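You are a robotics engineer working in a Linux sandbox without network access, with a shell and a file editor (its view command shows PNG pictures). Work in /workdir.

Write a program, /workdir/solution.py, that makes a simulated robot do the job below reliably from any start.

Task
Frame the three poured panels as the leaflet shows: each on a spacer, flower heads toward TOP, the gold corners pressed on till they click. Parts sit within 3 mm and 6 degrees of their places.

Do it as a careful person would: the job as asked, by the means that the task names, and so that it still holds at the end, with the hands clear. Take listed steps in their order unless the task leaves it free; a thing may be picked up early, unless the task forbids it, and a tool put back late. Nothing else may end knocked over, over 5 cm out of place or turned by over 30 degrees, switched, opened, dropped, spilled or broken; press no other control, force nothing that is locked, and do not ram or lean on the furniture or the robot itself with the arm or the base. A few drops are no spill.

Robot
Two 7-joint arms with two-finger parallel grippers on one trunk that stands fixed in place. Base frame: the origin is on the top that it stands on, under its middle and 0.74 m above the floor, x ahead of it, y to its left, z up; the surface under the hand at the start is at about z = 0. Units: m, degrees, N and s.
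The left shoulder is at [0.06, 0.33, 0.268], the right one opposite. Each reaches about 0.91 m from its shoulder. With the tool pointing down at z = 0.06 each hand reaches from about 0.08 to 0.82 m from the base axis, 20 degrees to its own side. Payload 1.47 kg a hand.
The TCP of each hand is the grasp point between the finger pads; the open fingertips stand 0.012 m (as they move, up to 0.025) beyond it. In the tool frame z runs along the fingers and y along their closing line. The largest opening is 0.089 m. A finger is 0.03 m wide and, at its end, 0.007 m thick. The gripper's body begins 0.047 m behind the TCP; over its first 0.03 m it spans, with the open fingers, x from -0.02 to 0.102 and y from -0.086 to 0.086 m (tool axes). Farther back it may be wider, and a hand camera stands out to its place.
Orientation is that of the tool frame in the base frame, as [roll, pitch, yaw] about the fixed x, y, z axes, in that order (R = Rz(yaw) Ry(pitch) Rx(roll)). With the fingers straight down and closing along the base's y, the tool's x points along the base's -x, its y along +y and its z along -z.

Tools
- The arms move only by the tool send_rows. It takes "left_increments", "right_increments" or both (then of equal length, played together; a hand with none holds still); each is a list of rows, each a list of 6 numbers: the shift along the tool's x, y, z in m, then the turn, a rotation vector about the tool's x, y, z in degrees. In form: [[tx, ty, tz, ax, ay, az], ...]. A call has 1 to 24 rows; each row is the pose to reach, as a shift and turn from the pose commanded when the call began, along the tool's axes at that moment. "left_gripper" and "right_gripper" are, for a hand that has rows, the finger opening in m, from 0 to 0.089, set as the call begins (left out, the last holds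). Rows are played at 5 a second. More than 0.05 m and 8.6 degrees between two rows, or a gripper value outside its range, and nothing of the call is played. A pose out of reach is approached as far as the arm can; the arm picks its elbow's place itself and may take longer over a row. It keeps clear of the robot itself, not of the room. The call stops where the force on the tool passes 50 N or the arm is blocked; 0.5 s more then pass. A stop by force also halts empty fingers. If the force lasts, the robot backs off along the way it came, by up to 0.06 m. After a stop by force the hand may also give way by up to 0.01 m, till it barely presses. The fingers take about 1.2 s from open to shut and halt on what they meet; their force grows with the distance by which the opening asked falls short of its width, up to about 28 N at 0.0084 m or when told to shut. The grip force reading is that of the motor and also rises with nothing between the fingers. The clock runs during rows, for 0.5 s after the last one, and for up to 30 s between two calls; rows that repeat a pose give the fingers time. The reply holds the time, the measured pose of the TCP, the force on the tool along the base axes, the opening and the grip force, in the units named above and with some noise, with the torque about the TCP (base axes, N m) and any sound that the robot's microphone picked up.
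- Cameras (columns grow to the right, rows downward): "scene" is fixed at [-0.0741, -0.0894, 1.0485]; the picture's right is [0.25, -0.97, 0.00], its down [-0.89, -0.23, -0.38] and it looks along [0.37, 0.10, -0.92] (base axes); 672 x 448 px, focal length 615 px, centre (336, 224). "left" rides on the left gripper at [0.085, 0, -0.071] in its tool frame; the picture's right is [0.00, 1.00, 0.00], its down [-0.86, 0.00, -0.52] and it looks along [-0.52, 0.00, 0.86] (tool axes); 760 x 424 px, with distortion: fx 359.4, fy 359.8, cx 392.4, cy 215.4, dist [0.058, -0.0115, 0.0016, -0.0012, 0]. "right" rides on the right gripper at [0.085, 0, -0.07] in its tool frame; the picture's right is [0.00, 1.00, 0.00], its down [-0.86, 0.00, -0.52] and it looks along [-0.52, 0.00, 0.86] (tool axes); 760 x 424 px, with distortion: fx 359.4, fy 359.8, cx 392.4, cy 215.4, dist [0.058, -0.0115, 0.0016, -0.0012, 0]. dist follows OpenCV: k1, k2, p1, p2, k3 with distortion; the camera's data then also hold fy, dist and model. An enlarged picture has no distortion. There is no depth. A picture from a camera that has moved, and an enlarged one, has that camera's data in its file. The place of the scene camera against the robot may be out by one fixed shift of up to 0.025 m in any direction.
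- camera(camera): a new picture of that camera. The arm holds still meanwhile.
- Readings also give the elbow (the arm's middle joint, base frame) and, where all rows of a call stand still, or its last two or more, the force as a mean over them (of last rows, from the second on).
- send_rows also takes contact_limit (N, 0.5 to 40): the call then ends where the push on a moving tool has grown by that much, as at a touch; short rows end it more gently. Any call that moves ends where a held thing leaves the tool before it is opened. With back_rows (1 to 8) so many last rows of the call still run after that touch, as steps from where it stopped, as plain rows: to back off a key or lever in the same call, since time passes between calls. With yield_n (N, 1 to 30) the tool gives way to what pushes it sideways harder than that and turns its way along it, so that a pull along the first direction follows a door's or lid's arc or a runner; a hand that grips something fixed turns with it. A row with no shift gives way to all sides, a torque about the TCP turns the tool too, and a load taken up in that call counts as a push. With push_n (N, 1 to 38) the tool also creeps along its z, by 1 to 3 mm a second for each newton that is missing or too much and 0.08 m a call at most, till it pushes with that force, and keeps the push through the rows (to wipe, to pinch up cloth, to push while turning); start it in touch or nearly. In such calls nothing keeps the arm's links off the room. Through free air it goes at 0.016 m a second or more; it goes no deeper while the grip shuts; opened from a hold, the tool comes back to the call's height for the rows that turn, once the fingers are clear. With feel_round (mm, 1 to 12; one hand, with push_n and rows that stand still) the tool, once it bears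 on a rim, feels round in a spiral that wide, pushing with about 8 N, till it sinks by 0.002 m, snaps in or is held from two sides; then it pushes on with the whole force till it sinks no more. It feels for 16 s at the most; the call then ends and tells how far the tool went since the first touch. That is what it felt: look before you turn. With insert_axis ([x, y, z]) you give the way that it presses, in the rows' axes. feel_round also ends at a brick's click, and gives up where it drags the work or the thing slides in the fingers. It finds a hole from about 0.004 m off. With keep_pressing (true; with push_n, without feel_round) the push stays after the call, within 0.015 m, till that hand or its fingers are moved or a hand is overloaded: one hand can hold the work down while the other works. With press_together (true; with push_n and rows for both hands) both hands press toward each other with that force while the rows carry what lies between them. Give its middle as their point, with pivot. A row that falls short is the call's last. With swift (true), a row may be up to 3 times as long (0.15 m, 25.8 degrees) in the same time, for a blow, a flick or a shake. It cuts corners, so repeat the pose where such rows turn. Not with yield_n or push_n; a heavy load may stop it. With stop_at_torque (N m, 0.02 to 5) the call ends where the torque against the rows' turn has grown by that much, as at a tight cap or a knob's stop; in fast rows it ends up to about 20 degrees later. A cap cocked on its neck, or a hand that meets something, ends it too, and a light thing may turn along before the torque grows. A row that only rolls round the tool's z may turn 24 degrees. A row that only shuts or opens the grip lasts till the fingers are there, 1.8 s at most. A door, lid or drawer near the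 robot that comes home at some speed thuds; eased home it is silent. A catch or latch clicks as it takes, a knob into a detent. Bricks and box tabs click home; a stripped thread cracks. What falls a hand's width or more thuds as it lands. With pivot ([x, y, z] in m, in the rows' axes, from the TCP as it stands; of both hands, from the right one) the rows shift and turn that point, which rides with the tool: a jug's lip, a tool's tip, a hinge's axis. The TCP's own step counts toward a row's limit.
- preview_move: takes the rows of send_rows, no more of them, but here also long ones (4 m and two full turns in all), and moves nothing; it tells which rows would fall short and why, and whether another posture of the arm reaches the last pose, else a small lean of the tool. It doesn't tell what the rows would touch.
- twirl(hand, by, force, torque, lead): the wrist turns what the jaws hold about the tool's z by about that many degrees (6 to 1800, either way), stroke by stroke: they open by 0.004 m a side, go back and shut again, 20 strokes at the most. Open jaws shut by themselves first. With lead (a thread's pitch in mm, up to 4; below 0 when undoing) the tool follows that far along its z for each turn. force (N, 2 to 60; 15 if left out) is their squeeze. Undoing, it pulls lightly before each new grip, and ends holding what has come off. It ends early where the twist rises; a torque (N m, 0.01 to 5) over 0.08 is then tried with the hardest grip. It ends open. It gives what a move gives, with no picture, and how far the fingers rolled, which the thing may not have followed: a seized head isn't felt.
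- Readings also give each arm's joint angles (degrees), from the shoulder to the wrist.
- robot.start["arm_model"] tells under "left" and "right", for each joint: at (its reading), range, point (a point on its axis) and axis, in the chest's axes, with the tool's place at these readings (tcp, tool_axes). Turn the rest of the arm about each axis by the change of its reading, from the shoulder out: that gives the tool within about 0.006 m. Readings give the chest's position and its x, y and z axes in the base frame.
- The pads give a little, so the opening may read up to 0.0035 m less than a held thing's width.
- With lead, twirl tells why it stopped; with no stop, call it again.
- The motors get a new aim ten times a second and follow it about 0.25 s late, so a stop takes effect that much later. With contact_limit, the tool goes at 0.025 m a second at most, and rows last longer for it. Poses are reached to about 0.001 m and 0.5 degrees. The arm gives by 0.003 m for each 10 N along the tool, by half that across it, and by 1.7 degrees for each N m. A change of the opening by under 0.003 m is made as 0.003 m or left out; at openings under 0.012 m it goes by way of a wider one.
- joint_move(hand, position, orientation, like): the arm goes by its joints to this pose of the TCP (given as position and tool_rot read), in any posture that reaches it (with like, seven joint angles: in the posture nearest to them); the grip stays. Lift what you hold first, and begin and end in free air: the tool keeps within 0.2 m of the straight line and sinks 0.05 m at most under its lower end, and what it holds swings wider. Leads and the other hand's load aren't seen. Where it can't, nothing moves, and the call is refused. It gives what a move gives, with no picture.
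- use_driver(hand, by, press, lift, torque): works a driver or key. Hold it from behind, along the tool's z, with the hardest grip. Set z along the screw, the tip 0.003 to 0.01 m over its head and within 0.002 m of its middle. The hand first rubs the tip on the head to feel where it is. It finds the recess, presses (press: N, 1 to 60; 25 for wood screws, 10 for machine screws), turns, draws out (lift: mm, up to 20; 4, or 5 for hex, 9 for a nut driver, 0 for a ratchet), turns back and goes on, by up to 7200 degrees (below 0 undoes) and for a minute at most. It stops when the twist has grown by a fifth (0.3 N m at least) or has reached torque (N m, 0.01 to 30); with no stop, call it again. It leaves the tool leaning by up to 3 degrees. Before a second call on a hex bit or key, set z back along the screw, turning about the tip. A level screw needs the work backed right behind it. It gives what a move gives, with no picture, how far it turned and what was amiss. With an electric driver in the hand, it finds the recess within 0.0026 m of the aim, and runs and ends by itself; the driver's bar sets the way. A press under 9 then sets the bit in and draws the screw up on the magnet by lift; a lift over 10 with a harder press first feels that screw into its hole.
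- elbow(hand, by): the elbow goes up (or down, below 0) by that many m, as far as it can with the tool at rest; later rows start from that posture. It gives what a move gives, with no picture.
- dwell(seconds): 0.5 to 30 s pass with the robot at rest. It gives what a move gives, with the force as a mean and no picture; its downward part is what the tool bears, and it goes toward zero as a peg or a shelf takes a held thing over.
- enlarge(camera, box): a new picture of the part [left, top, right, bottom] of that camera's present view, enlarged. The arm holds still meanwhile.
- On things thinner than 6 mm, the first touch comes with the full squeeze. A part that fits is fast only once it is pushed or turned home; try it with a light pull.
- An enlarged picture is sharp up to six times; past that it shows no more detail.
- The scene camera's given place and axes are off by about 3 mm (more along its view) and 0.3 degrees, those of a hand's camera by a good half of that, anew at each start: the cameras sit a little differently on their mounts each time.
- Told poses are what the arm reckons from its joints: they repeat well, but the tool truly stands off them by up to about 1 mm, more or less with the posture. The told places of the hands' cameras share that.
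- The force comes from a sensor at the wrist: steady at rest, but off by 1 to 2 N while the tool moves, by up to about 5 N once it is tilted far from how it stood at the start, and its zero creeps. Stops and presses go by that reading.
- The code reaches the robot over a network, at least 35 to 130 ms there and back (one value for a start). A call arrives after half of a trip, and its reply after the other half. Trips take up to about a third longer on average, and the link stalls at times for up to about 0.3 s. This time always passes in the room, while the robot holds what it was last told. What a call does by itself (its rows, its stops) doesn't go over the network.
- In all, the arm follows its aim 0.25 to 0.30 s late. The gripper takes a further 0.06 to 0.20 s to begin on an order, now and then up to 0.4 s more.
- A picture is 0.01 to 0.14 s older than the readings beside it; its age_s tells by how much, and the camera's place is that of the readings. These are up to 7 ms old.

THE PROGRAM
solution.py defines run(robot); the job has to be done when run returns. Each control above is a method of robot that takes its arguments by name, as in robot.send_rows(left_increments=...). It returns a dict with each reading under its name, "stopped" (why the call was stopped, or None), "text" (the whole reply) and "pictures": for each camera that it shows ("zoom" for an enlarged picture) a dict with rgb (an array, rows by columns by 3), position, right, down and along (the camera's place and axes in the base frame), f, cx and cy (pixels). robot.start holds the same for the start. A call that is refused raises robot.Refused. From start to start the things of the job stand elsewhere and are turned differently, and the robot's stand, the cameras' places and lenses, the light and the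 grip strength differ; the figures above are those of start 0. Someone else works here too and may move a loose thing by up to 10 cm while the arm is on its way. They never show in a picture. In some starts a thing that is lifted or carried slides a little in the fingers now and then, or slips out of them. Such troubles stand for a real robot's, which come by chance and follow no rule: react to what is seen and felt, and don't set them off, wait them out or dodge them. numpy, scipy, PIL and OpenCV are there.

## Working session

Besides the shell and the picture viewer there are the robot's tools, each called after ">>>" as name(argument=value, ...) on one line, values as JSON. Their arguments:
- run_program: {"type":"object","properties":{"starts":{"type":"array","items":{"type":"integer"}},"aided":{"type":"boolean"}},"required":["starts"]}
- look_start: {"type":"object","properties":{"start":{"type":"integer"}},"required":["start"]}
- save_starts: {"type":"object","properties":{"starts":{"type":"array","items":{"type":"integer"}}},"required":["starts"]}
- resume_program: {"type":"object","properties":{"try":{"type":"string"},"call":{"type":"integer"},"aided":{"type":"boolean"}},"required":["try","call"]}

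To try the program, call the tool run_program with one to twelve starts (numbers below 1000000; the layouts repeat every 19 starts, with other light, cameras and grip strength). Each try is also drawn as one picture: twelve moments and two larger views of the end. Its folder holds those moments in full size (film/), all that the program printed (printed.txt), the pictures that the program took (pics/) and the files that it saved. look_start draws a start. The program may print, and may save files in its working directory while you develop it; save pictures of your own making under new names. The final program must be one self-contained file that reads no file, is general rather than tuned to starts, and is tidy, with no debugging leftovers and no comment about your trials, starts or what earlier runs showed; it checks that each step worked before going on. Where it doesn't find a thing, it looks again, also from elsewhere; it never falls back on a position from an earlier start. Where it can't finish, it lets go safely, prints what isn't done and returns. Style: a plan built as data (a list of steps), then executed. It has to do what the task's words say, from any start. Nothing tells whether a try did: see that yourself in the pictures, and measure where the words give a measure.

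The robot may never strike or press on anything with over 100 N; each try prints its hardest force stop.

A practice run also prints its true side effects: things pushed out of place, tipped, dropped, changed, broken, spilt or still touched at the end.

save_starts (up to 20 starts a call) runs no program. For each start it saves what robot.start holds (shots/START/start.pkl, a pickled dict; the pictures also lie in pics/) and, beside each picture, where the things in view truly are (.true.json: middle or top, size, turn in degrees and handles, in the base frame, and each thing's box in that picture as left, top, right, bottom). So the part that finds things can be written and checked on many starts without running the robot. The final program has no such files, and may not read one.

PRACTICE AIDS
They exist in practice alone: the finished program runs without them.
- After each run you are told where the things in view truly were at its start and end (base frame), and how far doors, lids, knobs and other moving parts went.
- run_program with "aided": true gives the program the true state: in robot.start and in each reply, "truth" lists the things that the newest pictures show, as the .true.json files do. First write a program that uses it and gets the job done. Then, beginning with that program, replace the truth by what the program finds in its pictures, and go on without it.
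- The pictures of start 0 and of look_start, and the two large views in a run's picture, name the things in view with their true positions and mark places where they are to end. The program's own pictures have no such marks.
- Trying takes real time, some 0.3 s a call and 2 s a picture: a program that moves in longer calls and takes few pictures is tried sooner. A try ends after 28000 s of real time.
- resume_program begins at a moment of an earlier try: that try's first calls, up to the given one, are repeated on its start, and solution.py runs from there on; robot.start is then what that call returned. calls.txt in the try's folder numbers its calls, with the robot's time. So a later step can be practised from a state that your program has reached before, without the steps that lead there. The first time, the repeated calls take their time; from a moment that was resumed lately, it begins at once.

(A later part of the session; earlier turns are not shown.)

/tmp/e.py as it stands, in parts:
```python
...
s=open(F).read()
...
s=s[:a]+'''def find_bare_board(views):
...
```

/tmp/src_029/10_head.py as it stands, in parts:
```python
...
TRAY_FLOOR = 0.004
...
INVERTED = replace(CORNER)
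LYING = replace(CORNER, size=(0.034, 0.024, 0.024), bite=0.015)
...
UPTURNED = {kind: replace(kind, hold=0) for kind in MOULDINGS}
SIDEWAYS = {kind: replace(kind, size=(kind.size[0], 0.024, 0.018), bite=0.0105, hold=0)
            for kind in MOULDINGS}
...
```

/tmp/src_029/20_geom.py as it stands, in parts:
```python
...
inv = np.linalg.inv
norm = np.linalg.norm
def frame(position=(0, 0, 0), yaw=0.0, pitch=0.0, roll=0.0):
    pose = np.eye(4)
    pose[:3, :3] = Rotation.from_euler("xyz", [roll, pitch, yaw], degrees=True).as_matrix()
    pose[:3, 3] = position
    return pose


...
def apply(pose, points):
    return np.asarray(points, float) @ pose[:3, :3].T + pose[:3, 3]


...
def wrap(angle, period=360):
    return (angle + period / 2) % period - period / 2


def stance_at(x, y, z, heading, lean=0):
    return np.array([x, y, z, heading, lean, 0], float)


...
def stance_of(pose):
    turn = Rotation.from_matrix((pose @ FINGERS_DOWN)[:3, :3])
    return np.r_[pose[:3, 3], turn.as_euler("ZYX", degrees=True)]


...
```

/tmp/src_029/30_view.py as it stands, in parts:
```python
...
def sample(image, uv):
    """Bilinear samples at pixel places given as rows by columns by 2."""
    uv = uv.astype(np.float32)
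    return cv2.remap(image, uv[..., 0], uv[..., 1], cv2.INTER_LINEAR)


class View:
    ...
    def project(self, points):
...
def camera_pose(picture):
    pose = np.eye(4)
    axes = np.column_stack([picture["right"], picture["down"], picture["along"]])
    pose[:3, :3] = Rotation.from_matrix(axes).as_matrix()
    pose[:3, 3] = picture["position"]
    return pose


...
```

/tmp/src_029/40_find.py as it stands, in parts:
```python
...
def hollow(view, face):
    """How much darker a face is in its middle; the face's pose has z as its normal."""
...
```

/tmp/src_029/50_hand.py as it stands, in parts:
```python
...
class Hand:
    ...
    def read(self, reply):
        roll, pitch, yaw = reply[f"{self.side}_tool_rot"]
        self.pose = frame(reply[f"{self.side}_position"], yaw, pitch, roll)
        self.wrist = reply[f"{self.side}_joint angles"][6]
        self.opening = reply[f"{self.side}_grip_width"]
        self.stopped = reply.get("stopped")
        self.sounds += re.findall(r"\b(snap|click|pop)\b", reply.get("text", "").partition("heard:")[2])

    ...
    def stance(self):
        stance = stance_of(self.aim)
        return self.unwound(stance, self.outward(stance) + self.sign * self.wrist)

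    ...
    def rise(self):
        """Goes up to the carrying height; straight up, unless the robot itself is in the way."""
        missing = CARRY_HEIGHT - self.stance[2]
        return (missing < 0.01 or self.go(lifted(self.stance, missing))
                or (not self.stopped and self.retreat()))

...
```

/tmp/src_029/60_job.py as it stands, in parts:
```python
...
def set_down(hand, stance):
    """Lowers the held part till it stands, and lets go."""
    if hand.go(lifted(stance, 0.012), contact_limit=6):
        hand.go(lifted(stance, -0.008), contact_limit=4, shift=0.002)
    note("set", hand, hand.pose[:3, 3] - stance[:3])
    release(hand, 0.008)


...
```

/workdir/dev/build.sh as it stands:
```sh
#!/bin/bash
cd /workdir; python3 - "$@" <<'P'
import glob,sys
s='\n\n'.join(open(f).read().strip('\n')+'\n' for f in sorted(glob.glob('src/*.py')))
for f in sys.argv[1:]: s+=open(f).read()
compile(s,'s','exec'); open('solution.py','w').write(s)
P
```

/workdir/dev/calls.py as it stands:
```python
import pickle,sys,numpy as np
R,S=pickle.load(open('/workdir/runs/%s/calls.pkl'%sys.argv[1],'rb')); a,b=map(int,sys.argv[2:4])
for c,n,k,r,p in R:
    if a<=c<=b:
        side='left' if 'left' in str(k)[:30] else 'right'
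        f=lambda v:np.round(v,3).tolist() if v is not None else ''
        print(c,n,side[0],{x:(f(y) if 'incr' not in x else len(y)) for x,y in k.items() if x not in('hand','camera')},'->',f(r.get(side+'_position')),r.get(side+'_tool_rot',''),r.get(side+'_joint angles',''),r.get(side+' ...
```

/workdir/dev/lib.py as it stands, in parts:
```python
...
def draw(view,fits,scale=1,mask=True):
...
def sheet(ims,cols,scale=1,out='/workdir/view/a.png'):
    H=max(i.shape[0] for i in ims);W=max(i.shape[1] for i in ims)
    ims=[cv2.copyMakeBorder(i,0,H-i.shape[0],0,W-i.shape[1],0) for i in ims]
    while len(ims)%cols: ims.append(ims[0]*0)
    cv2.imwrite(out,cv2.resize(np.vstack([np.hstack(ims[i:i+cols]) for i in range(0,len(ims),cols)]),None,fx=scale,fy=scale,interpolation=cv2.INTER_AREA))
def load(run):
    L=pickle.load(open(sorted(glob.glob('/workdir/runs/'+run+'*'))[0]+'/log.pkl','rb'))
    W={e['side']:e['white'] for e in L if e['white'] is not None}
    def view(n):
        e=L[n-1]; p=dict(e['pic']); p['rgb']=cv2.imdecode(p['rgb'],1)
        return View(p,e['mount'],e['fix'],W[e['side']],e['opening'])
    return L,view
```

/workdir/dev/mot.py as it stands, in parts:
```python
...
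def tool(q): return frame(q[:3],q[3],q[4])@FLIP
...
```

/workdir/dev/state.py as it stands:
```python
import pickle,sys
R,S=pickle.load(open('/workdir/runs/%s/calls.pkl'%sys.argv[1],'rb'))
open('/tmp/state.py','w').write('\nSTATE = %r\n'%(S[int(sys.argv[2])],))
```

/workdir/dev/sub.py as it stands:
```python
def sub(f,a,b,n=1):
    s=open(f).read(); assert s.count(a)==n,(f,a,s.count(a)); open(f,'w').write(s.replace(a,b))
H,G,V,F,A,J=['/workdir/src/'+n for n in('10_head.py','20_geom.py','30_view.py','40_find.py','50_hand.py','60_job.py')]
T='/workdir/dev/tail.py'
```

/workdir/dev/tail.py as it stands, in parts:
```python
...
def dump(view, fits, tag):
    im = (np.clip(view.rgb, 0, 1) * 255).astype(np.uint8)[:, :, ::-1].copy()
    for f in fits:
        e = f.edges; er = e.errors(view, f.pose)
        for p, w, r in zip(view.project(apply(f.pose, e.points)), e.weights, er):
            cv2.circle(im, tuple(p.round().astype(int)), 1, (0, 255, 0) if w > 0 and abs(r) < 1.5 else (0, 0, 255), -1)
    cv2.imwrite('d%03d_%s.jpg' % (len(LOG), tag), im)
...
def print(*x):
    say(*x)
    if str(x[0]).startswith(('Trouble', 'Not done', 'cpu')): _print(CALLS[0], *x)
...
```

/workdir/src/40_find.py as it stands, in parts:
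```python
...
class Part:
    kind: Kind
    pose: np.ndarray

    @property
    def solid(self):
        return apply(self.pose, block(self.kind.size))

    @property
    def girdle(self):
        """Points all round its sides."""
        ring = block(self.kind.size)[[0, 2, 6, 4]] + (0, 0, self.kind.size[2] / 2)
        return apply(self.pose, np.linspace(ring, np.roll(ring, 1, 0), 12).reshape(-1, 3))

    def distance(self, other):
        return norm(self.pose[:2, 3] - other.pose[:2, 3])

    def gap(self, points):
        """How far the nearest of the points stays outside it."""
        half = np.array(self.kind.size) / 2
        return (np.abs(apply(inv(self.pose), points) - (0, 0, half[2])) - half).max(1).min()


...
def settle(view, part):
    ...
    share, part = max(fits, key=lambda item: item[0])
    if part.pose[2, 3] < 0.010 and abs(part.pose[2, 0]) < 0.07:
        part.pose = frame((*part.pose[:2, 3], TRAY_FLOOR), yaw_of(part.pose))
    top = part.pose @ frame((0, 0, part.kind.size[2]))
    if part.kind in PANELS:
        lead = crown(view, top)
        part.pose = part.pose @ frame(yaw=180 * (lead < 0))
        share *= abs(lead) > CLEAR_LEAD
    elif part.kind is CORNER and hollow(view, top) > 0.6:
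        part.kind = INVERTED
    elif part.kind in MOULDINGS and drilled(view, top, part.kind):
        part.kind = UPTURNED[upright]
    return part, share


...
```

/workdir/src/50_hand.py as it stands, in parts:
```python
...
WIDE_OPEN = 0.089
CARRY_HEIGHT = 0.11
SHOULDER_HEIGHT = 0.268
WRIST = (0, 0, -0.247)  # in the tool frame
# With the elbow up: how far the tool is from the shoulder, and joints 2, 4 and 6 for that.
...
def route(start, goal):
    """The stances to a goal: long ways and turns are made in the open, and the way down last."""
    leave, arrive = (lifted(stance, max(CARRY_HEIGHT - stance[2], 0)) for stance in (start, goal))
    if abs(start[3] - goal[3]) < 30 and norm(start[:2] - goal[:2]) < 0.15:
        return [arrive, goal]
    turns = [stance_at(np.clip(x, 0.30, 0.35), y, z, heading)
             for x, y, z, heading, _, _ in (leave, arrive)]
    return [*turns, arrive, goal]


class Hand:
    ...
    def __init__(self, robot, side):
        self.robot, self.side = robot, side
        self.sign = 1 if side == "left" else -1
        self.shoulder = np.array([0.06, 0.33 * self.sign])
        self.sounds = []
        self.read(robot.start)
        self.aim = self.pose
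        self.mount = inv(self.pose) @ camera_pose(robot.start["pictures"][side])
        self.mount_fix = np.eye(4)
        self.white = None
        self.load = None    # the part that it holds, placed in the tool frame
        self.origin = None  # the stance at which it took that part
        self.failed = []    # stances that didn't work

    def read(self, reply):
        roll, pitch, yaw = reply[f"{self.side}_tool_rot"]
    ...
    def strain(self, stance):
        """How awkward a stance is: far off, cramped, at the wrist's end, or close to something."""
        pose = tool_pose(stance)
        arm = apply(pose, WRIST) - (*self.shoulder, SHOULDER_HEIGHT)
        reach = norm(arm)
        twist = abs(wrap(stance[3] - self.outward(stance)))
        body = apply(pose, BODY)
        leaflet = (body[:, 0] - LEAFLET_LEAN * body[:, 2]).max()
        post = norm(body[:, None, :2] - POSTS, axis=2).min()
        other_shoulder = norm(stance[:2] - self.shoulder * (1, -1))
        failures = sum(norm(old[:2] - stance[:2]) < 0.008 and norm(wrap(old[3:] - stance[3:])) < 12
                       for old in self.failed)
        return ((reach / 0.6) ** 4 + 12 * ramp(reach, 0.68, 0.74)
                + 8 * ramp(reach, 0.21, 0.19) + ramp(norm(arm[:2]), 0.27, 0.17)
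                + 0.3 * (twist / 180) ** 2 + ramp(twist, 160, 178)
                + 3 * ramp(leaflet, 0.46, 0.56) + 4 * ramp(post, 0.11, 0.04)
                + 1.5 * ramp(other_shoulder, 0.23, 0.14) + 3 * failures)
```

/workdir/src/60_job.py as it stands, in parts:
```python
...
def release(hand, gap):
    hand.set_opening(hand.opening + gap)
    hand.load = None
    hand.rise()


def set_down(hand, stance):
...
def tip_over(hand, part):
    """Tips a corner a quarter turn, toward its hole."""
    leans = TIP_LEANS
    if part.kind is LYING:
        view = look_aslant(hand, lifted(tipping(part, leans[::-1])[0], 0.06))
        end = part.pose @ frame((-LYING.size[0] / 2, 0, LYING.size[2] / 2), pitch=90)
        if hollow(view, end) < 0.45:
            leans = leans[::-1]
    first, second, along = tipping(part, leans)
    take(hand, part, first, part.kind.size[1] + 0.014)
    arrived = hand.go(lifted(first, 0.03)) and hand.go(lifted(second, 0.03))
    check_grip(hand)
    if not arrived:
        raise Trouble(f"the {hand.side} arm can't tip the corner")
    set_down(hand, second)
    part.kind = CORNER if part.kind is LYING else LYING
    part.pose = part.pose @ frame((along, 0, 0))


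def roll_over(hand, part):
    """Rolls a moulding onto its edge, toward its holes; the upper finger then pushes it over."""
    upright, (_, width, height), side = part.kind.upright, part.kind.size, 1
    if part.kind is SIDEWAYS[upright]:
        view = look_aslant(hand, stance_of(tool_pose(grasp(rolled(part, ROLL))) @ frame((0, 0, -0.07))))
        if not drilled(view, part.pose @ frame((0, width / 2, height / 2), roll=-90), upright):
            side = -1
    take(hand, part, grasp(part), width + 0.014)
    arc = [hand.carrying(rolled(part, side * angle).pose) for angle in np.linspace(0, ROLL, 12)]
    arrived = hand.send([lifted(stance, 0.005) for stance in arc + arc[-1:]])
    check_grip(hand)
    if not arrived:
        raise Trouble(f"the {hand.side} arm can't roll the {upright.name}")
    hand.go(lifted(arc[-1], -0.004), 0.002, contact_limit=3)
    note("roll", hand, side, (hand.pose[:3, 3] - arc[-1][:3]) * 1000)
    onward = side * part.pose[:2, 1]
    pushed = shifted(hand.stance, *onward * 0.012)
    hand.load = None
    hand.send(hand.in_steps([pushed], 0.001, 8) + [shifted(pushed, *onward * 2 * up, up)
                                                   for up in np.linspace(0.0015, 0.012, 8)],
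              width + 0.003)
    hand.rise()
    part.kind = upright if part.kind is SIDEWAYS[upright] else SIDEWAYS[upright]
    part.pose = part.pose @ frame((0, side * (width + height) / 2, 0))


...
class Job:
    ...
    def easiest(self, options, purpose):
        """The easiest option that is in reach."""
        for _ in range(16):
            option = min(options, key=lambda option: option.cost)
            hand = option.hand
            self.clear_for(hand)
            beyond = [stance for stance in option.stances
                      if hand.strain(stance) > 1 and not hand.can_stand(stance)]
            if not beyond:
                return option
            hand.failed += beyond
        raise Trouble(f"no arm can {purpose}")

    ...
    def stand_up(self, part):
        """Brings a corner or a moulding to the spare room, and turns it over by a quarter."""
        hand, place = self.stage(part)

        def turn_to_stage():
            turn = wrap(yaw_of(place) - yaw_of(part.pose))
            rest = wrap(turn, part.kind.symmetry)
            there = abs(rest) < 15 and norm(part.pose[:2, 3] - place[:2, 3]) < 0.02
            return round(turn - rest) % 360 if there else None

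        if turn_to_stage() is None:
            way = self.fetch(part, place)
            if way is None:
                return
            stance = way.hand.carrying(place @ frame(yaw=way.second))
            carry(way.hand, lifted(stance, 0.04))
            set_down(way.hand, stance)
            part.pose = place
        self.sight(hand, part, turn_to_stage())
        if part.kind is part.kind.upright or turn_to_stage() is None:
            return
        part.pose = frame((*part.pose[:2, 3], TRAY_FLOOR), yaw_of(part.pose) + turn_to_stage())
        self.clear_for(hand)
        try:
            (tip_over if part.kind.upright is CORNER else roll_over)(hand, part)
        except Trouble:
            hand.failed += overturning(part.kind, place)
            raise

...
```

```bash
cd /workdir; awk '/call 3[0-9][0-9] step/{f=1} f' runs/029_start79/log.txt | head -120 | cut -c1-200
```

```text
---- call 316 step 8 corner
321/37 R way    corner 180 0 0 0 1.1
329/38 R sight  corner L [307. 200.   4.] 0.79 err [-0.3  1.9] yaw 2 tilt 90 z [0.004, 0.028]
329/38 R way    corner 180 0 0 0 1.1
340/38 R set    [0.7 0.1 0.2]
345/39 R sight  corner L [ 316. -293.    4.] 0.96 err [-1.4 -1. ] yaw -1 tilt 90 z [0.004, 0.028]
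358/40 R set    [ 0.2  0.3 -2. ]
360/40 R way    corner 90 270 0 0 0.5
365/41 R sight  corner [ 316. -292.    4.] 0.94 err [-1.8  0.4] yaw -0 tilt 0 z [0.004, 0.038]
365/41 R way    corner 180 270 0 0 0.5
    STOP 374 joint_move stopped (right hand): the held thing left the tool; the commanded pose is now the measured one
Trouble: the corner slipped out of the fingers.
419/49   whole  ([0.6, -0.8, -0.4], 517, 0.76) ([0.6, -0.8, -0.4], 517, 0.76) ([0.6, -0.8, -0.4], 517, 0.76)
419/49   board  [ 0.6 -0.5 -0.1] 275 0.94
419/49 L survey [0.33 0.  ] -10 sho(318,304,0) lon(320,352,0) corL(354,-139,141) sho(318,254,0) lon(322,398,0) corL(218,192,12)
---- call 419 step 8 corner
419/49 R way    corner 0 0 0 0 0.4
423/50 R sight  corner L [ 354. -140.    4.] 0.74 err [ 0.9 -1.2] yaw -0 tilt 90 z [0.0, 0.024]
423/50 R way    corner 0 0 0 0 0.4
434/50 R set    [ 0.8 -0.   4. ]
439/51 R sight  corner L [ 317. -294.    4.] 0.89 err [-0.4 -1.2] yaw 0 tilt 90 z [0.004, 0.028]
452/52 R set    [ 0.4  0.5 -1.1]
454/52 R way    corner 90 270 0 0 0.5
459/53 R sight  corner INV [ 317. -292.    4.] 1.00 err [-0.9  0.5] yaw -0 tilt 180 z [0.004, 0.038]
463/54 R sight  corner INV [ 315. -292.    4.] 0.96 err [-0.8  0.3] yaw -0 tilt 180 z [0.004, 0.038]
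472/54 R set    [ 0.5 -0.4  1.5]
477/55 R sight  corner L [ 316. -291.    4.] 0.98 err [-1.  -1.3] yaw -0 tilt 90 z [0.004, 0.028]
490/56 R set    [ 0.1 -0.3 -1.4]
492/56 R way    corner 90 270 0 0 0.5
497/57 R sight  corner INV [ 316. -290.    4.] 1.00 err [-0.9  0.7] yaw -1 tilt 180 z [0.004, 0.038]
501/58 R sight  corner INV [ 315. -290.    4.] 0.98 err [-1.  -0.1] yaw -1 tilt 180 z [0.004, 0.038]
510/58 R set    [ 0.1 -0.3  0.9]
515/59 R sight  corner L [ 315. -289.    4.] 0.98 err [-0.8 -1.3] yaw -0 tilt 90 z [0.004, 0.028]
528/60 R set    [ 0.6 -0.6 -2. ]
530/60 R way    corner 90 270 0 0 0.5
535/61 R sight  corner INV [ 315. -287.    4.] 0.94 err [-1.3  0.4] yaw -1 tilt 180 z [0.004, 0.038]
Trouble: the corner can't be got ready.
580/69   whole  ([-0.0, 1.0, 0.1], 522, 0.76) ([-0.0, 1.0, 0.1], 522, 0.76) ([-0.0, 1.0, 0.1], 522, 0.76)
580/69   board  [ 0.6 -0.4 -0.1] 288 0.98
580/69 L survey [0.33 0.  ] -10 sho(318,256,0) lon(322,400,0) lon(322,350,0) corL(218,192,12) sho(320,302,0) cor(316,-287,28)
---- call 580 step 8 corner
580/69 R way    corner 180 270 0 0 0.5
585/70 R sight  corner INV [ 315. -287.    4.] 0.94 err [-1.1  0.5] yaw -1 tilt 180 z [0.004, 0.038]
589/71 R sight  corner INV [ 314. -287.    4.] 0.94 err [-0.9 -0.5] yaw -1 tilt 180 z [0.004, 0.038]
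598/71 R set    [ 0.2 -0.2  1.1]
603/72 R sight  corner L [ 314. -286.    4.] 1.00 err [-1.  -0.6] yaw -0 tilt 90 z [0.004, 0.028]
616/73 R set    [ 0.2  0.3 -1.6]
618/73 R way    corner 90 270 0 0 0.5
623/74 R sight  corner INV [ 314. -284.    4.] 0.94 err [-1.1  0.4] yaw -1 tilt 180 z [0.004, 0.038]
627/75 R sight  corner INV [ 313. -284.    4.] 0.96 err [-0.6 -0.6] yaw -0 tilt 180 z [0.004, 0.038]
636/75 R set    [0.2 0.  1.3]
641/76 R sight  corner L [ 313. -283.    4.] 0.95 err [-1.2 -0.6] yaw -0 tilt 90 z [0.004, 0.028]
654/77 R set    [ 0.2 -0.9 -0.7]
656/77 R way    corner 90 270 0 0 0.5
661/78 R sight  corner INV [ 313. -282.    4.] 0.80 err [-1.5  0.9] yaw -0 tilt 180 z [0.004, 0.038]
665/79 R sight  corner INV [ 312. -282.    4.] 0.94 err [-1.2 -0.5] yaw -0 tilt 180 z [0.004, 0.038]
674/79 R set    [ 0.2 -0.1  1.5]
Trouble: the corner can't be got ready.
718/87   whole  ([-0.9, 0.3, 0.1], 517, 0.75) ([-0.9, 0.3, 0.1], 517, 0.75) ([-0.9, 0.3, 0.1], 518, 0.76)
718/87   board  [ 0.5 -0.5 -0.1] 285 0.98
718/87 L survey [0.33 0.  ] -10 sho(318,256,0) corL(312,-281,115) sho(320,304,0) lon(322,398,0) corL(218,192,12) lon(320,350,0)
---- call 718 step 8 corner
723/88 R sight  corner L [ 312. -280.    4.] 1.00 err [-1.3 -0.7] yaw 0 tilt 90 z [0.004, 0.028]
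736/89 R set    [ 0.1 -0.4  0.7]
738/89 R way    corner 90 270 0 0 0.5
743/90 R sight  corner INV [ 313. -280.    4.] 0.98 err [-1.5  1. ] yaw 0 tilt 180 z [0.004, 0.038]
747/91 R sight  corner INV [ 312. -280.    4.] 0.98 err [-1.7 -0.7] yaw -0 tilt 180 z [0.004, 0.038]
756/91 R set    [-0.3 -0.2  2.1]
761/92 R sight  corner L [ 312. -279.    4.] 0.95 err [-0.7 -1.1] yaw -0 tilt 90 z [0.004, 0.028]
774/93 R set    [ 0.  -0.2  1. ]
776/93 R way    corner 90 270 0 0 0.5
781/94 R sight  corner INV [ 312. -278.    4.] 0.65 err [-1.1  0.6] yaw -0 tilt 180 z [0.004, 0.038]
785/95 R sight  corner INV [ 311. -278.    4.] 0.86 err [-1.3 -0.4] yaw -1 tilt 180 z [0.004, 0.038]
794/95 R set    [-0.4 -0.3  1.9]
799/96 R sight  corner L [ 310. -277.    4.] 0.96 err [-0.6 -0.8] yaw -1 tilt 90 z [0.004, 0.028]
812/97 R set    [ 0.1 -0.4 -1.7]
814/97 R way    corner 90 270 0 0 0.5
820/98 R sight  corner INV [ 310. -276.    4.] 0.86 err [-0.7  0.8] yaw -1 tilt 180 z [0.004, 0.038]
Trouble: the corner can't be got ready.
862/106   whole  ([-0.3, 0.3, 0.0], 528, 0.77) ([-0.3, 0.3, 0.0], 528, 0.77) ([-0.3, 0.3, 0.0], 528, 0.77)
862/106   board  [ 0.6 -0.5 -0. ] 289 0.98
862/106 L survey [0.33 0.  ] -10 sho(318,304,0) lon(320,352,0) cor(308,-279,115) sho(318,254,0) lon(322,398,0) corL(218,192,12)
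---- call 862 step 8 corner
862/106 R way    corner 90 270 0 0 0.5
867/107 R sight  corner INV [ 311. -276.    4.] 0.69 err [-1.2  0.9] yaw 0 tilt 180 z [0.004, 0.038]
867/107 R way    corner 180 90 0 0 0.3
870/108 R sight  corner INV [ 311. -276.    4.] 0.86 err [-1.   0.8] yaw -0 tilt 180 z [0.004, 0.038]
870/108 R way    corner 90 90 0 0 0.3
881/108 R set    [ 0.1 -0.3 -0.3]
887/109 R sight  corner INV [ 314. -294.    4.] 0.96 err [-1.1  0.3] yaw 0 tilt 180 z [0.004, 0.038]
896/109 R set    [0.7 0.3 1.4]
901/110 R sight  corner L [ 314. -293.    4.] 0.91 err [-1. -1.] yaw 0 tilt 90 z [0.004, 0.028]
914/111 R set    [ 0.2 -0.3 -1.3]
916/111 R way    corner 90 270 0 0 0.5
921/112 R sight  corner INV [ 315. -292.    4.] 0.96 
925/113 R sight  corner INV [ 313. -291.    4.] 0.94 
934/113 R set    [0.3 0.1 1.7]
939/114 R sight  corner L [ 314. -290.    4.] 0.98 err [-1.  -1.5] yaw -0 tilt 90 z [0.004, 0.028]
952/115 R set    [-0.1 -0.1 -1.6]
954/115 R way    corner 90 270 0 0 0.5
959/116 R sight  corner INV [ 313. -289.    4.] 0.86 err [-1.5  0.6] yaw -0 tilt 180 z [0.004, 0.038]
963/117 R sight  corner INV [ 312. -288.    4.] 0.92 err [-1.2 -1.2] yaw -1 tilt 180 z [0.004, 0.038]
972/117 R set    [-0.2  0.3  1.6]
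Trouble: the corner can't be got ready.
1019/125   whole  ([-1.0, 0.4, 0.0], 525, 0.76) ([-1.0, 0.4, 0.0], 524, 0.76) ([-1.0, 0.4, 0.0], 525, 0.76)
1019/125   board  [ 0.5 -0.5 -0. ] 285 0.97
1019/125 L survey [0.33 0.  ] -10 sho(318,256,0) lon(322,400,0) corL(218,194,12) lon(322,352,0) sho(320,304,0) corL(314,-287,115)
---- call 1019 step 8 corner
1024/126 R sight  corner L [ 312. -287.    4.] 1.00 err [-1.  -0.7] yaw 0 tilt 90 z [0.004, 0.028]
1037/127 R set    [ 0.  -0.3 -1.5]
1039/127 R way    corner 90 270 0 0 0.5
1044/128 R sight  corner INV [ 312. -285.    4.] 0.90 err [-1.5  1. ] yaw -1 tilt 180 z [0.004, 0.038]
1048/129 R sight  corner INV [ 311. -285.    4.] 0.84 err [-1.7 -0.9] yaw -1 tilt 180 z [0.004, 0.038]
1057/129 R set    [0.7 0.3 1.4]
1062/130 R sight  corner L [ 311. -283.    4.] 0.95 err [-1.6 -1.2] yaw 0 tilt 90 z [0.004, 0.028]
1075/131 R set    [ 0.  -0.7 -2.1]
1077/131 R way    corner 90 270 0 0 0.5
1082/132 R sight  corner INV [ 311. -282.    4.] 0.90 err [-1.6  0.4] yaw -1 tilt 180 z [0.004, 0.038]
1086/133 R sight  corner INV [ 310. -282.    4.] 0.96 err [-1.  -0.6] yaw -1 tilt 180 z [0.004, 0.038]
1095/133 R set    [ 0.2 -0.4  4.8]
```

```bash
cd /workdir; cat > /tmp/t.py <<'P'
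exec(open('/workdir/dev/lib.py').read())
L,view=load('029_start79')
ims=[]
for n in (40,52,56,60,73,77):
    v=view(n)
    T=[t for t in L[n-1]['truth'] if 'corner' in t['name']]
    t=min(T,key=lambda t:norm(np.array(t['centre'][:2])-(0.316,-0.292)))
    print(n,t['centre'],t['yaw'],t['tilt'],v.tool[:3,3].round(3), stance_of(v.tool).round())
    uv=v.project(np.array([t['centre']]))[0].astype(int)
    im=draw(v,[],1,False)
    im=cv2.copyMakeBorder(im,80,80,80,80,0)[uv[1]:uv[1]+160,uv[0]:uv[0]+160]
    ims.append(cv2.resize(im,None,fx=2.5,fy=2.5,interpolation=cv2.INTER_CUBIC))
    for yaw in (t['yaw']+k for k in (0,90,180,270)):
        pose=frame((*t['centre'][:2],TRAY_FLOOR),yaw)
        if abs(wrap(yaw-stance_of(v.tool)[3]))<20:
            end=pose @ frame((-LYING.size[0] / 2, 0, LYING.size[2] / 2), pitch=90)
            print('   hollow',hollow(v,end))
sheet(ims,3)
P
rm -f view/a.png; python3 /tmp/t.py
```

```text
40 [0.316, -0.295, 0.016] -60.0 90 [ 0.32 -0.3   0.1 ] [  0.  -0.   0. 119. -30.  -0.]
   hollow 0.13300641708346794
52 [0.316, -0.295, 0.016] 30.0 90 [ 0.32 -0.3   0.1 ] [  0.  -0.   0. 120. -30.   0.]
   hollow 0.4455632107150773
56 [0.315, -0.293, 0.016] 30.0 90 [ 0.32 -0.3   0.1 ] [  0.  -0.   0. 120. -30.   0.]
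   hollow 0.42000355430344893
60 [0.314, -0.29, 0.016] 29.0 90 [ 0.32 -0.3   0.1 ] [  0.  -0.   0. 119. -30.   0.]
   hollow 0.4106830379124371
73 [0.314, -0.287, 0.016] 28.0 90 [ 0.32 -0.3   0.1 ] [  0.  -0.   0. 118. -30.   0.]
   hollow 0.4136535715858668
77 [0.313, -0.284, 0.016] 28.0 90 [ 0.32 -0.29  0.1 ] [  0.  -0.   0. 118. -30.   0.]
   hollow 0.4292192749467534
```

View /workdir/view/a.png

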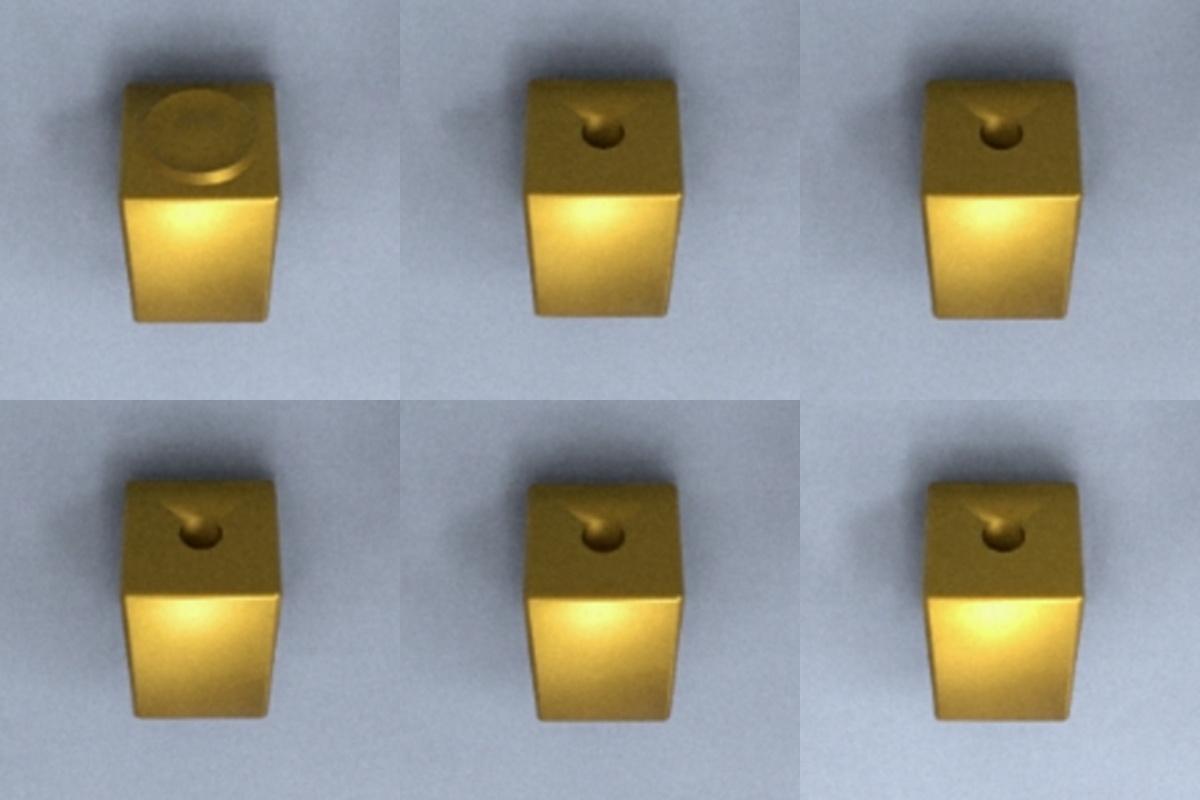

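```bash
cd /workdir; cat > /tmp/t.py <<'P'
exec(open('/workdir/dev/lib.py').read())
import os
R=[]
for d in sorted(glob.glob('/workdir/runs/02*')):
    if not os.path.exists(d+'/log.pkl'): continue
    try: L,view=load(d.split('/')[-1])
    except Exception as e: continue
    k=0
    for n,e in enumerate(L,1):
        if not e['truth']: continue
        tool=camera_pose(e['pic'])@inv(e['mount']); s=stance_of(tool)
        if abs(s[4]+30)>1 or e['opening']<0.08: continue
        T=[t for t in e['truth'] if 'corner' in t['name'] and t['tilt']==90 and norm(np.array(t['centre'][:2])-s[:2])<0.03]
        if not T: continue
        k+=1
        if k>5: break
        t=T[0]; v=view(n)
        pose=frame((*t['centre'][:2],t['centre'][2]-0.012),s[3])
        end=pose @ frame((-LYING.size[0] / 2, 0, LYING.size[2] / 2), pitch=90)
        a,b=np.meshgrid(np.linspace(-.014,.014,57),np.linspace(-.014,.014,57),indexing='ij')
        P=sample(v.rgb,v.project(apply(end,np.dstack([a,b,0*a]))))
        R.append((hollow(v,end),d[-11:],n,P))
pickle.dump(R,open('/tmp/ends.pkl','wb'))
R.sort(key=lambda r:r[0])
print(np.array([r[0] for r in R]))
sheet([cv2.resize((np.clip(r[3]/np.median(r[3].max(2))*0.6,0,1)*255).astype(np.uint8)[:,:,::-1],(76,76)) for r in R],16)
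P
rm -f view/a.png; python3 /tmp/t.py
```

```text
[0.11 0.11 0.11 0.12 0.12 0.12 0.13 0.13 0.13 0.13 0.14 0.14 0.14 0.14 0.14 0.14 0.14 0.14 0.14 0.14 0.14 0.15 0.15 0.15 0.15 0.15 0.15 0.15 0.15 0.16 0.16 0.16 0.16
 0.16 0.16 0.17 0.17 0.18 0.18 0.18 0.19 0.19 0.19 0.19 0.2  0.2  0.2  0.2  0.21 0.21 0.21 0.21 0.21 0.21 0.22 0.22 0.41 0.42 0.42 0.45 0.57 0.58 0.59 0.6  0.62 0.64
 0.64 0.64 0.64 0.64 0.64 0.65 0.65 0.65 0.65 0.66 0.67 0.67 0.67 0.67 0.67 0.67 0.68 0.68 0.68 0.69 0.69 0.7  0.7  0.71 0.71 0.72 0.72 0.72 0.72 0.72 0.72 0.73 0.73
 0.73 0.73 0.73 0.74 0.74 0.74 0.75 0.76 0.76 0.76 0.76 0.77 0.78 0.8  0.8  0.81]
```

View /workdir/view/a.png

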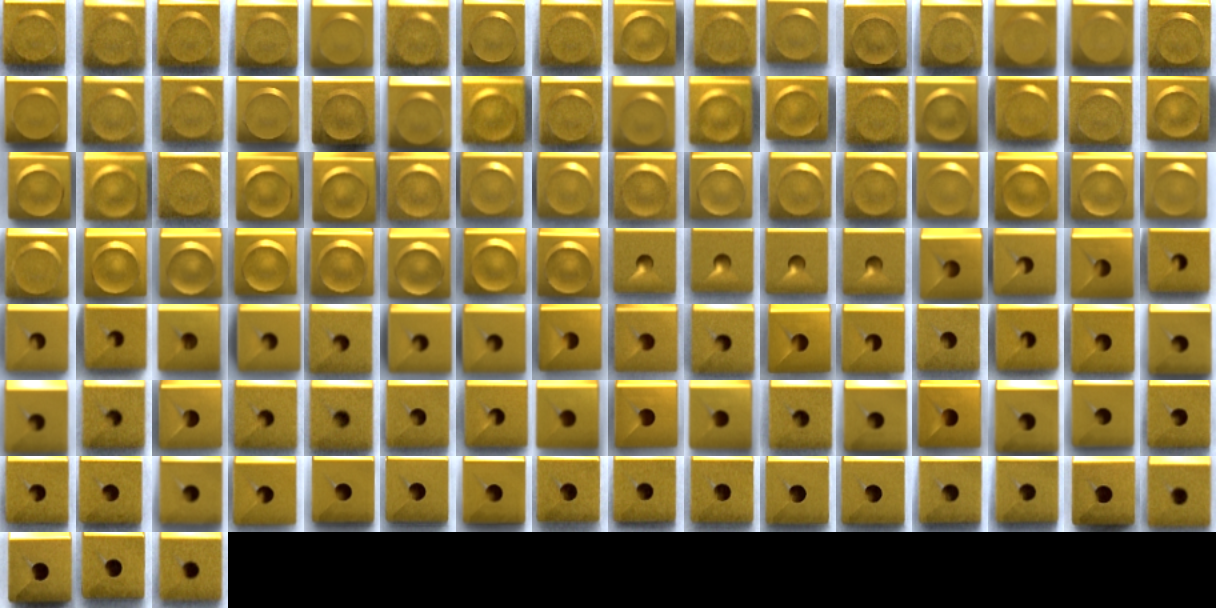

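```bash
cd /workdir; for r in 020_start56 028_start75; do echo == $r; grep -A22 'step 12' runs/$r/log.txt | grep -v preview | head -24 | cut -c1-170; done; ls runs | grep -E 'start(18|37|56|75)$'; python3 dev/calls.py 029_start94 739 750 | cut -c1-420; grep -E 'way|---' runs/029_start94/log.txt | head -50 | awk '{printf "%s | ", $0} END {print ""}' | cut -c1-2500
```

```text
== 020_start56
---- call 642 step 12 short moulding
650/67 L way    short moulding 180 180 0.045 -15 5.1
656/68 L sight  short moulding [322.  28.   4.] 0.99 err [-0.  -0.8] yaw -0 tilt 0 z [0.004, 0.028]
657/68 L way    short moulding 180 180 0.045 -15 5.1
670/69 L hover  short  [ 0.8  0.8  0.2 -0.1  0.1] 67 0.99 err [-0.4  0.4] yaw -0 tilt 0
670/69   board  [ 0.1 -0.2  0.1] 76 0.51
672/69 L enter  [-1.2  8.9 53.4  0.   2.7  0. ] F [ 0. -0. -1.] 
674/69 L enter  [-1.9  7.8 51.1  0.   2.7  0. ] F [-0. -0. -1.] 
676/69 L enter  [-1.9  7.8 51.1  0.   2.7  0. ] F [-0. -0. -1.] 
677/69 L enter  [ 1.8  0.1 27.5  0.1  0.3 -0. ] F [ 0.  1. -1.] 
678/69 L enter  [ 0.9  0.1 25.4  0.1  0.2 -0. ] F [-0. -2. -0.] 
679/69 L down   [ 0.1 -0.5  0.1] lean -15 F [-0. -2.  0.] 
697/70   board  [0. 0. 0.] 0 0.00
697/70   check  short  [-0.   0.7 -0. ] 137 0.82
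== 028_start75
---- call 604 step 12 short moulding
615/60 L way    short moulding 180 180 0.045 -15 5.4
622/61   holes  0.01
622/61 L sight  short moulding [323.  27.   4.] 1.00 err [0.8 0.1] yaw -0 tilt 0 z [0.004, 0.028]
623/61 L way    short moulding 180 180 0.045 -15 5.4
637/62 L hover  short  [-0.3 -0.2  0.2 -0.  -0. ] 68 1.00 err [-0.8  0.1] yaw 0 tilt 0
637/62   board  [ 0.1 -1.1 -0. ] 70 0.46
639/62 L enter  [-2.5 14.6 55.4  0.2  1.9  0. ] F [ 0.  1. -1.] 
641/62 L enter  [-2.1 13.  54.3  0.2  1.9  0. ] F [ 0.  1. -1.] 
643/62 L enter  [-2.2 13.  54.3  0.2  1.9  0. ] F [-0.  1. -1.] 
644/62 L enter  [ 0.1  0.5 27.  -0.1  0.6  0.2] F [0. 5. 0.] 
645/62 L enter  [-0.  -0.1 24.8 -0.3  0.2  0.2] F [-0.  4.  1.] 
646/62 L down   [0.  0.  8.1] lean -15 F [-0.  2. -0.] 
647/62 L circle [-0.1 -0.8  2.1] lean -15 F [-1.  6.  1.] 
011_start18
019_start37
020_start56
028_start75
739 preview_move r {'right_increments': 1} ->      every row is in reach
740 send_rows r {'right_increments': 1, 'right_gripper': 0.032} -> [0.351, 0.027, 0.136] [-179.8, -19.9, 177.0] [37.3, 14.6, 7.4, 113.6, 13.7, 66.3, -139.5] [0.5, 0.5, 0.1]  
741 joint_move r {'position': [0.256, 0.031, 0.11], 'orientation': [180.0, 15.0, 176.836], 'like': [61.473, -4.698, 0.0, 137.572, 0.0, 47.126, -115.363]} -> [0.255, 0.031, 0.11] [-179.9, 15.0, 176.9] [52.1, -3.0, 14.4, 143.5, -22.8, 36.4, -92.2] [0.2, 0.0, 0.6]  
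742 send_rows r {'right_increments': 2} -> [0.255, 0.03, 0.087] [-179.8, 14.9, 176.9] [51.5, 0.4, 14.4, 144.2, -26.6, 32.9, -88.8] [0.3, 0.0, 0.8]  
743 send_rows r {'right_increments': 3, 'contact_limit': 6} -> [0.256, 0.031, 0.042] [-179.9, 14.9, 176.9] [51.5, 8.3, 12.8, 144.0, -36.7, 26.8, -80.0] [0.2, -0.1, 0.8]  
744 send_rows r {'right_increments': 1, 'right_gripper': 0.0} -> [0.256, 0.031, 0.042] [-179.9, 14.9, 176.9] [51.5, 8.4, 12.8, 144.0, -36.7, 26.8, -80.0] [0.0, 0.0, 0.8]  
745 send_rows r {'right_increments': 3} -> [0.257, 0.031, 0.11] [179.9, 14.9, 176.8] [50.6, -3.0, 15.7, 143.5, -22.7, 36.1, -92.5] [0.0, -0.1, 0.1]  
746 joint_move r {'position': [0.3, 0.031, 0.11], 'orientation': [180.0, 0.0, 176.834], 'like': [56.377, -0.474, 0.0, 132.382, 0.0, 48.092, -120.457]} -> [0.301, 0.031, 0.11] [179.9, 0.3, 177.0] [45.6, 3.3, 10.8, 134.4, -1.2, 42.2, -119.7] [0.2, -0.1, -0.2]  
747 joint_move r {'position': [0.3, -0.096, 0.11], 'orientation': [180.0, 0.0, 138.06], 'like': [44.243, -19.274, 0.0, 153.164, 0.0, 46.11, -93.816]} -> [0.302, -0.094, 0.113] [178.7, 0.2, 139.4] [48.3, -15.5, -4.2, 154.3, -1.8, 39.8, -93.8] [4.0, 5.1, 0.9]  
748 joint_move r {'position': [0.3, -0.223, 0.11], 'orientation': [180.0, 0.0, 99.285], 'like': [23.944, -35.632, 0.0, 165.151, 0.0, 50.398, -75.341]} -> [0.307, -0.171, 0.112] [179.5, -0.6, 117.8] [37.3, -24.8, -5.2, 161.7, -2.3, 42.4, -83.6] [0.2, 0.1, 0.4] stopped (right hand): the held thing left the tool; the commanded pose is now the measured one 
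749 send_rows r {'right_increments': 1, 'right_gripper': 0.089} -> [0.307, -0.17, 0.113] [179.4, -0.6, 117.9] [37.2, -24.7, -5.0, 161.6, -2.3, 42.5, -83.5] [0.2, 0.2, 0.3]  
750 joint_move r {'position': [0.307, -0.171, 0.112], 'orientation': [180.0, 0.0, 117.8], 'like': [32.845, -28.034, 0.0, 160.079, 0.0, 47.954, -84.955]} -> [0.308, -0.171, 0.113] [-180.0, 0.1, 117.9] [32.9, -24.2, -0.1, 161.1, -0.1, 43.0, -85.0] [0.4, 0.0, 0.5]  
---- call 68 step 0 spacer |  68/13 R way    spacer 0 180 0.03 -15 3.0 |  72/14 R way    spacer 0 180 0.03 -15 3.0 | ---- call 100 step 1 spacer | 100/16 R way    spacer 0 180 0 0 4.5 | 106/17 R way    spacer 0 180 0 0 4.7 | 113/17 R way    spacer 180 180 0 0 0.5 | 120/19 R way    spacer 0 180 0 0 4.0 | ---- call 147 step 2 spacer | 147/21 R way    spacer 0 180 0 0 0.2 | 153/22 R way    spacer 0 180 0 0 0.2 | ---- call 178 step 3 blue panel | 178/24 R way    blue panel 180 180 0.03 -15 3.2 | 184/25 R way    blue panel 180 180 0.03 -15 3.5 | ---- call 211 step 4 teal panel | 211/27 R way    teal panel 0 0 0 0 0.5 | 216/28 R way    teal panel 180 180 0 0 0.5 | ---- call 241 step 5 purple panel | 241/30 R way    purple panel 0 0 0 0 0.3 | 246/31 R way    purple panel 180 180 0 0 0.3 | ---- call 270 step 6 corner | 273/33 R way    corner 0 180 0 -15 2.7 | 281/34 R way    corner 0 180 0 -15 2.7 | ---- call 311 step 7 corner | 311/36 R way    corner 180 0 0 0 0.2 | 318/37 R way    corner 180 0 0 0 0.2 | 354/39 R way    corner 0 180 0 -15 2.2 | 357/40 R way    corner 270 180 0 -15 2.2 | ---- call 386 step 8 corner | 386/42 R way    corner 180 0 0 0 0.4 | 391/43 R way    corner 180 0 0 0 0.4 | 425/45 R way    corner 90 90 0 0 0.3 | 430/46 R way    corner 0 90 0 0 0.3 | ---- call 453 step 9 corner | 453/48 R way    corner 180 0 0 0 0.7 | 459/49 R way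    corner 180 0 0 0 0.7 | 493/51 R way    corner 90 180 0 0 0.3 | 498/52 R way    corner 0 180 0 0 0.3 | ---- call 523 step 10 long moulding | 523/54 R way    long moulding 180 180 0 0 0.6 | 528/55 R way    long moulding 180 180 0 0 0.6 | ---- call 556 step 11 long moulding | 556/57 R way    long moulding 180 180 0 0 0.7 | 563/58 R way    long moulding 180 180 0 0 0.7 | ---- call 591 step 12 short moulding | ---- call 652 step 12 short moulding | ---- call 714 step 12 short moulding | 730/76 R way    short moulding 180 180 0.045 -15 11.2 | 739/77 R way    short moulding 180 180 0.045 -15 11.2 | ---- call 791 step 12 short moulding | 
```

```bash
cd /workdir; cat > /tmp/t.py <<'P'
exec(open('/workdir/dev/lib.py').read())
import os,re
R=[]
for d in sorted(glob.glob('/workdir/runs/02*')):
    if not os.path.exists(d+'/log.pkl'): continue
    try: L,view=load(d.split('/')[-1])
    except Exception as e: continue
    k=0
    for l in open(d+'/log.txt'):
        m=re.match(r' *\d+/(\d+) . sight +corner (INV )?\[ *(\S+) +(\S+) +(\S+) *\] (\S+) err.*tilt (\d+)',l)
        if not m: continue
        k+=1
        if k>14: break
        n=int(m[1]); e=L[n-1]; v=view(n)
        xy=np.array([float(m[3]),float(m[4])])/1000
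        t=min([t for t in e['truth'] if 'corner' in t['name']],key=lambda t:norm(t['centre'][:2]-xy))
        top=frame((*xy,float(m[5])/1000+0.034),t['yaw'])
        a,b=np.meshgrid(np.linspace(-.014,.014,57),np.linspace(-.014,.014,57),indexing='ij')
        P=sample(v.rgb,v.project(apply(top,np.dstack([a,b,0*a]))))
        R.append((hollow(v,top),int(m[7]),d[-11:],n,P))
R.sort(key=lambda r:r[0])
for t in (0,180): print(t,np.array([r[0] for r in R if r[1]==t]))
R=R[-64:]
sheet([cv2.resize((np.clip(r[4],0,1)*255).astype(np.uint8)[:,:,::-1],(76,76)) for r in R],16)
P
rm -f view/a.png; python3 /tmp/t.py
```

```text
0 [0.25 0.26 0.26 0.27 0.27 0.3  0.3  0.3  0.3  0.3  0.3  0.3  0.31 0.31 0.31 0.31 0.31 0.32 0.32 0.32 0.32 0.33 0.34 0.34 0.34 0.34 0.34 0.34 0.34 0.34 0.35 0.35 0.35
 0.35 0.35 0.35 0.36 0.36 0.36 0.36 0.36 0.36 0.36 0.36 0.36 0.37 0.37 0.37 0.37 0.37 0.37 0.37 0.37 0.37 0.37 0.37 0.37 0.37 0.38 0.38 0.38 0.38 0.38 0.38 0.38 0.38
 0.38 0.38 0.38 0.38 0.38 0.38 0.38 0.38 0.38 0.38 0.38 0.38 0.38 0.38 0.38 0.38 0.38 0.38 0.38 0.38 0.39 0.39 0.39 0.39 0.39 0.39 0.39 0.39 0.39 0.39 0.39 0.39 0.39
 0.39 0.39 0.39 0.39 0.39 0.4  0.4  0.4  0.4  0.4  0.4  0.4  0.4  0.4  0.4  0.4  0.4  0.4  0.4  0.4  0.4  0.41 0.41 0.41 0.41 0.41 0.41 0.41 0.42 0.42 0.42 0.42 0.42
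 0.42 0.42 0.43 0.43 0.43 0.43 0.44 0.45]
180 [0.7  0.71 0.71 0.71 0.71 0.73 0.73 0.73 0.74 0.75 0.77]
```

View /workdir/view/a.png

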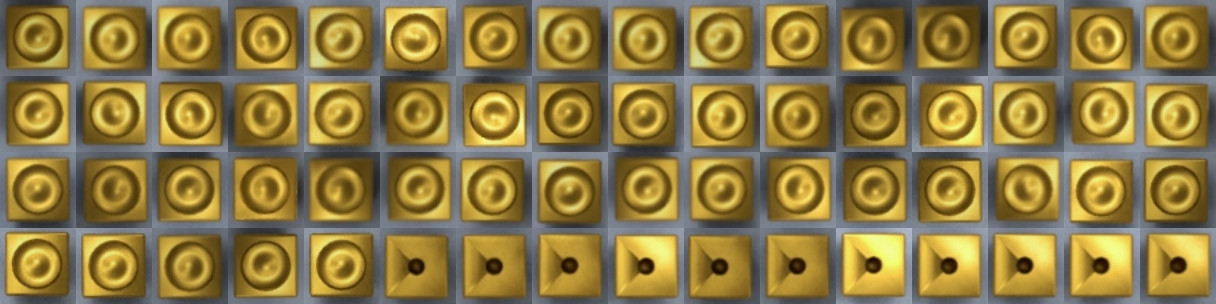

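```bash
cd /workdir; cat > /tmp/e.py <<'P'
exec(open('/workdir/dev/sub.py').read())
sub(F,"hollow(view, top) > 0.6","hollow(view, top) > 0.55")
sub(F,'''    kind: Kind
    pose: np.ndarray

    @property
    def solid''','''    kind: Kind
    pose: np.ndarray
    half_turned: bool = False  # it lay upside down before its last quarter turn

    @property
    def solid''')
sub(J,'''    if part.kind is LYING:
        view = look_aslant''','''    if part.kind is LYING and not part.half_turned:
        view = look_aslant''')
sub(J,"hollow(view, end) < 0.45","hollow(view, end) < 0.31")
sub(J,'''    set_down(hand, second)
    part.kind''','''    set_down(hand, second)
    part.half_turned = part.kind is INVERTED
    part.kind''')
sub(J,'''    if part.kind is SIDEWAYS[upright]:
        view''','''    if part.kind is SIDEWAYS[upright] and not part.half_turned:
        view''')
sub(J,'''    hand.rise()
    part.kind = upright if''','''    hand.rise()
    part.half_turned = part.kind is UPTURNED[upright]
    part.kind = upright if''')
sub(J,'''            set_down(way.hand, stance)
            part.pose = place
''','''            set_down(way.hand, stance)
            part.pose, part.half_turned = place, False
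''')
sub(A,'''CARRY_HEIGHT = 0.11
''','''CARRY_HEIGHT = 0.11
TURN_HEIGHT = 0.155  # the hand turns upright, so a part taken at a lean has one end low
''')
sub(A,'''stance_at(np.clip(x, 0.30, 0.35), y, z, heading)
''','''stance_at(np.clip(x, 0.30, 0.35), y, max(z, TURN_HEIGHT), heading)
''')
sub(A,'''        self.failed = []    # stances that didn't work
''','''        self.failed = []    # stances that didn't work
        self.beyond = []    # stances that are out of its reach
''')
sub(A,'''        failures = sum(norm(old[:2] - stance[:2]) < 0.008 and norm(wrap(old[3:] - stance[3:])) < 12
                       for old in self.failed)
''','''        failures, refusals = (
            sum(norm(old[:2] - stance[:2]) < 0.008 and norm(wrap(old[3:] - stance[3:])) < 12 for old in tried)
            for tried in (self.failed, self.beyond))
''')
sub(A,"+ 3 * failures)","+ 3 * failures + 30 * refusals)")
sub(J,"        for _ in range(16):\n            option = min","        for _ in range(40):\n            option = min")
sub(J,"hand.failed += beyond","hand.beyond += beyond")
P
python3 /tmp/e.py; cat dev/xr.py; python3 dev/state.py 029_start94 591; dev/build.sh dev/tail.py /tmp/state.py dev/xr.py
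```

```text
_J = Job
def _resume(robot):
    global Job
    job = thaw(robot, STATE)
    for hand in job.hands: hand.aim = hand.pose
    Job = lambda robot: job
    _plain(robot)
_plain, _run = _run, _resume
```

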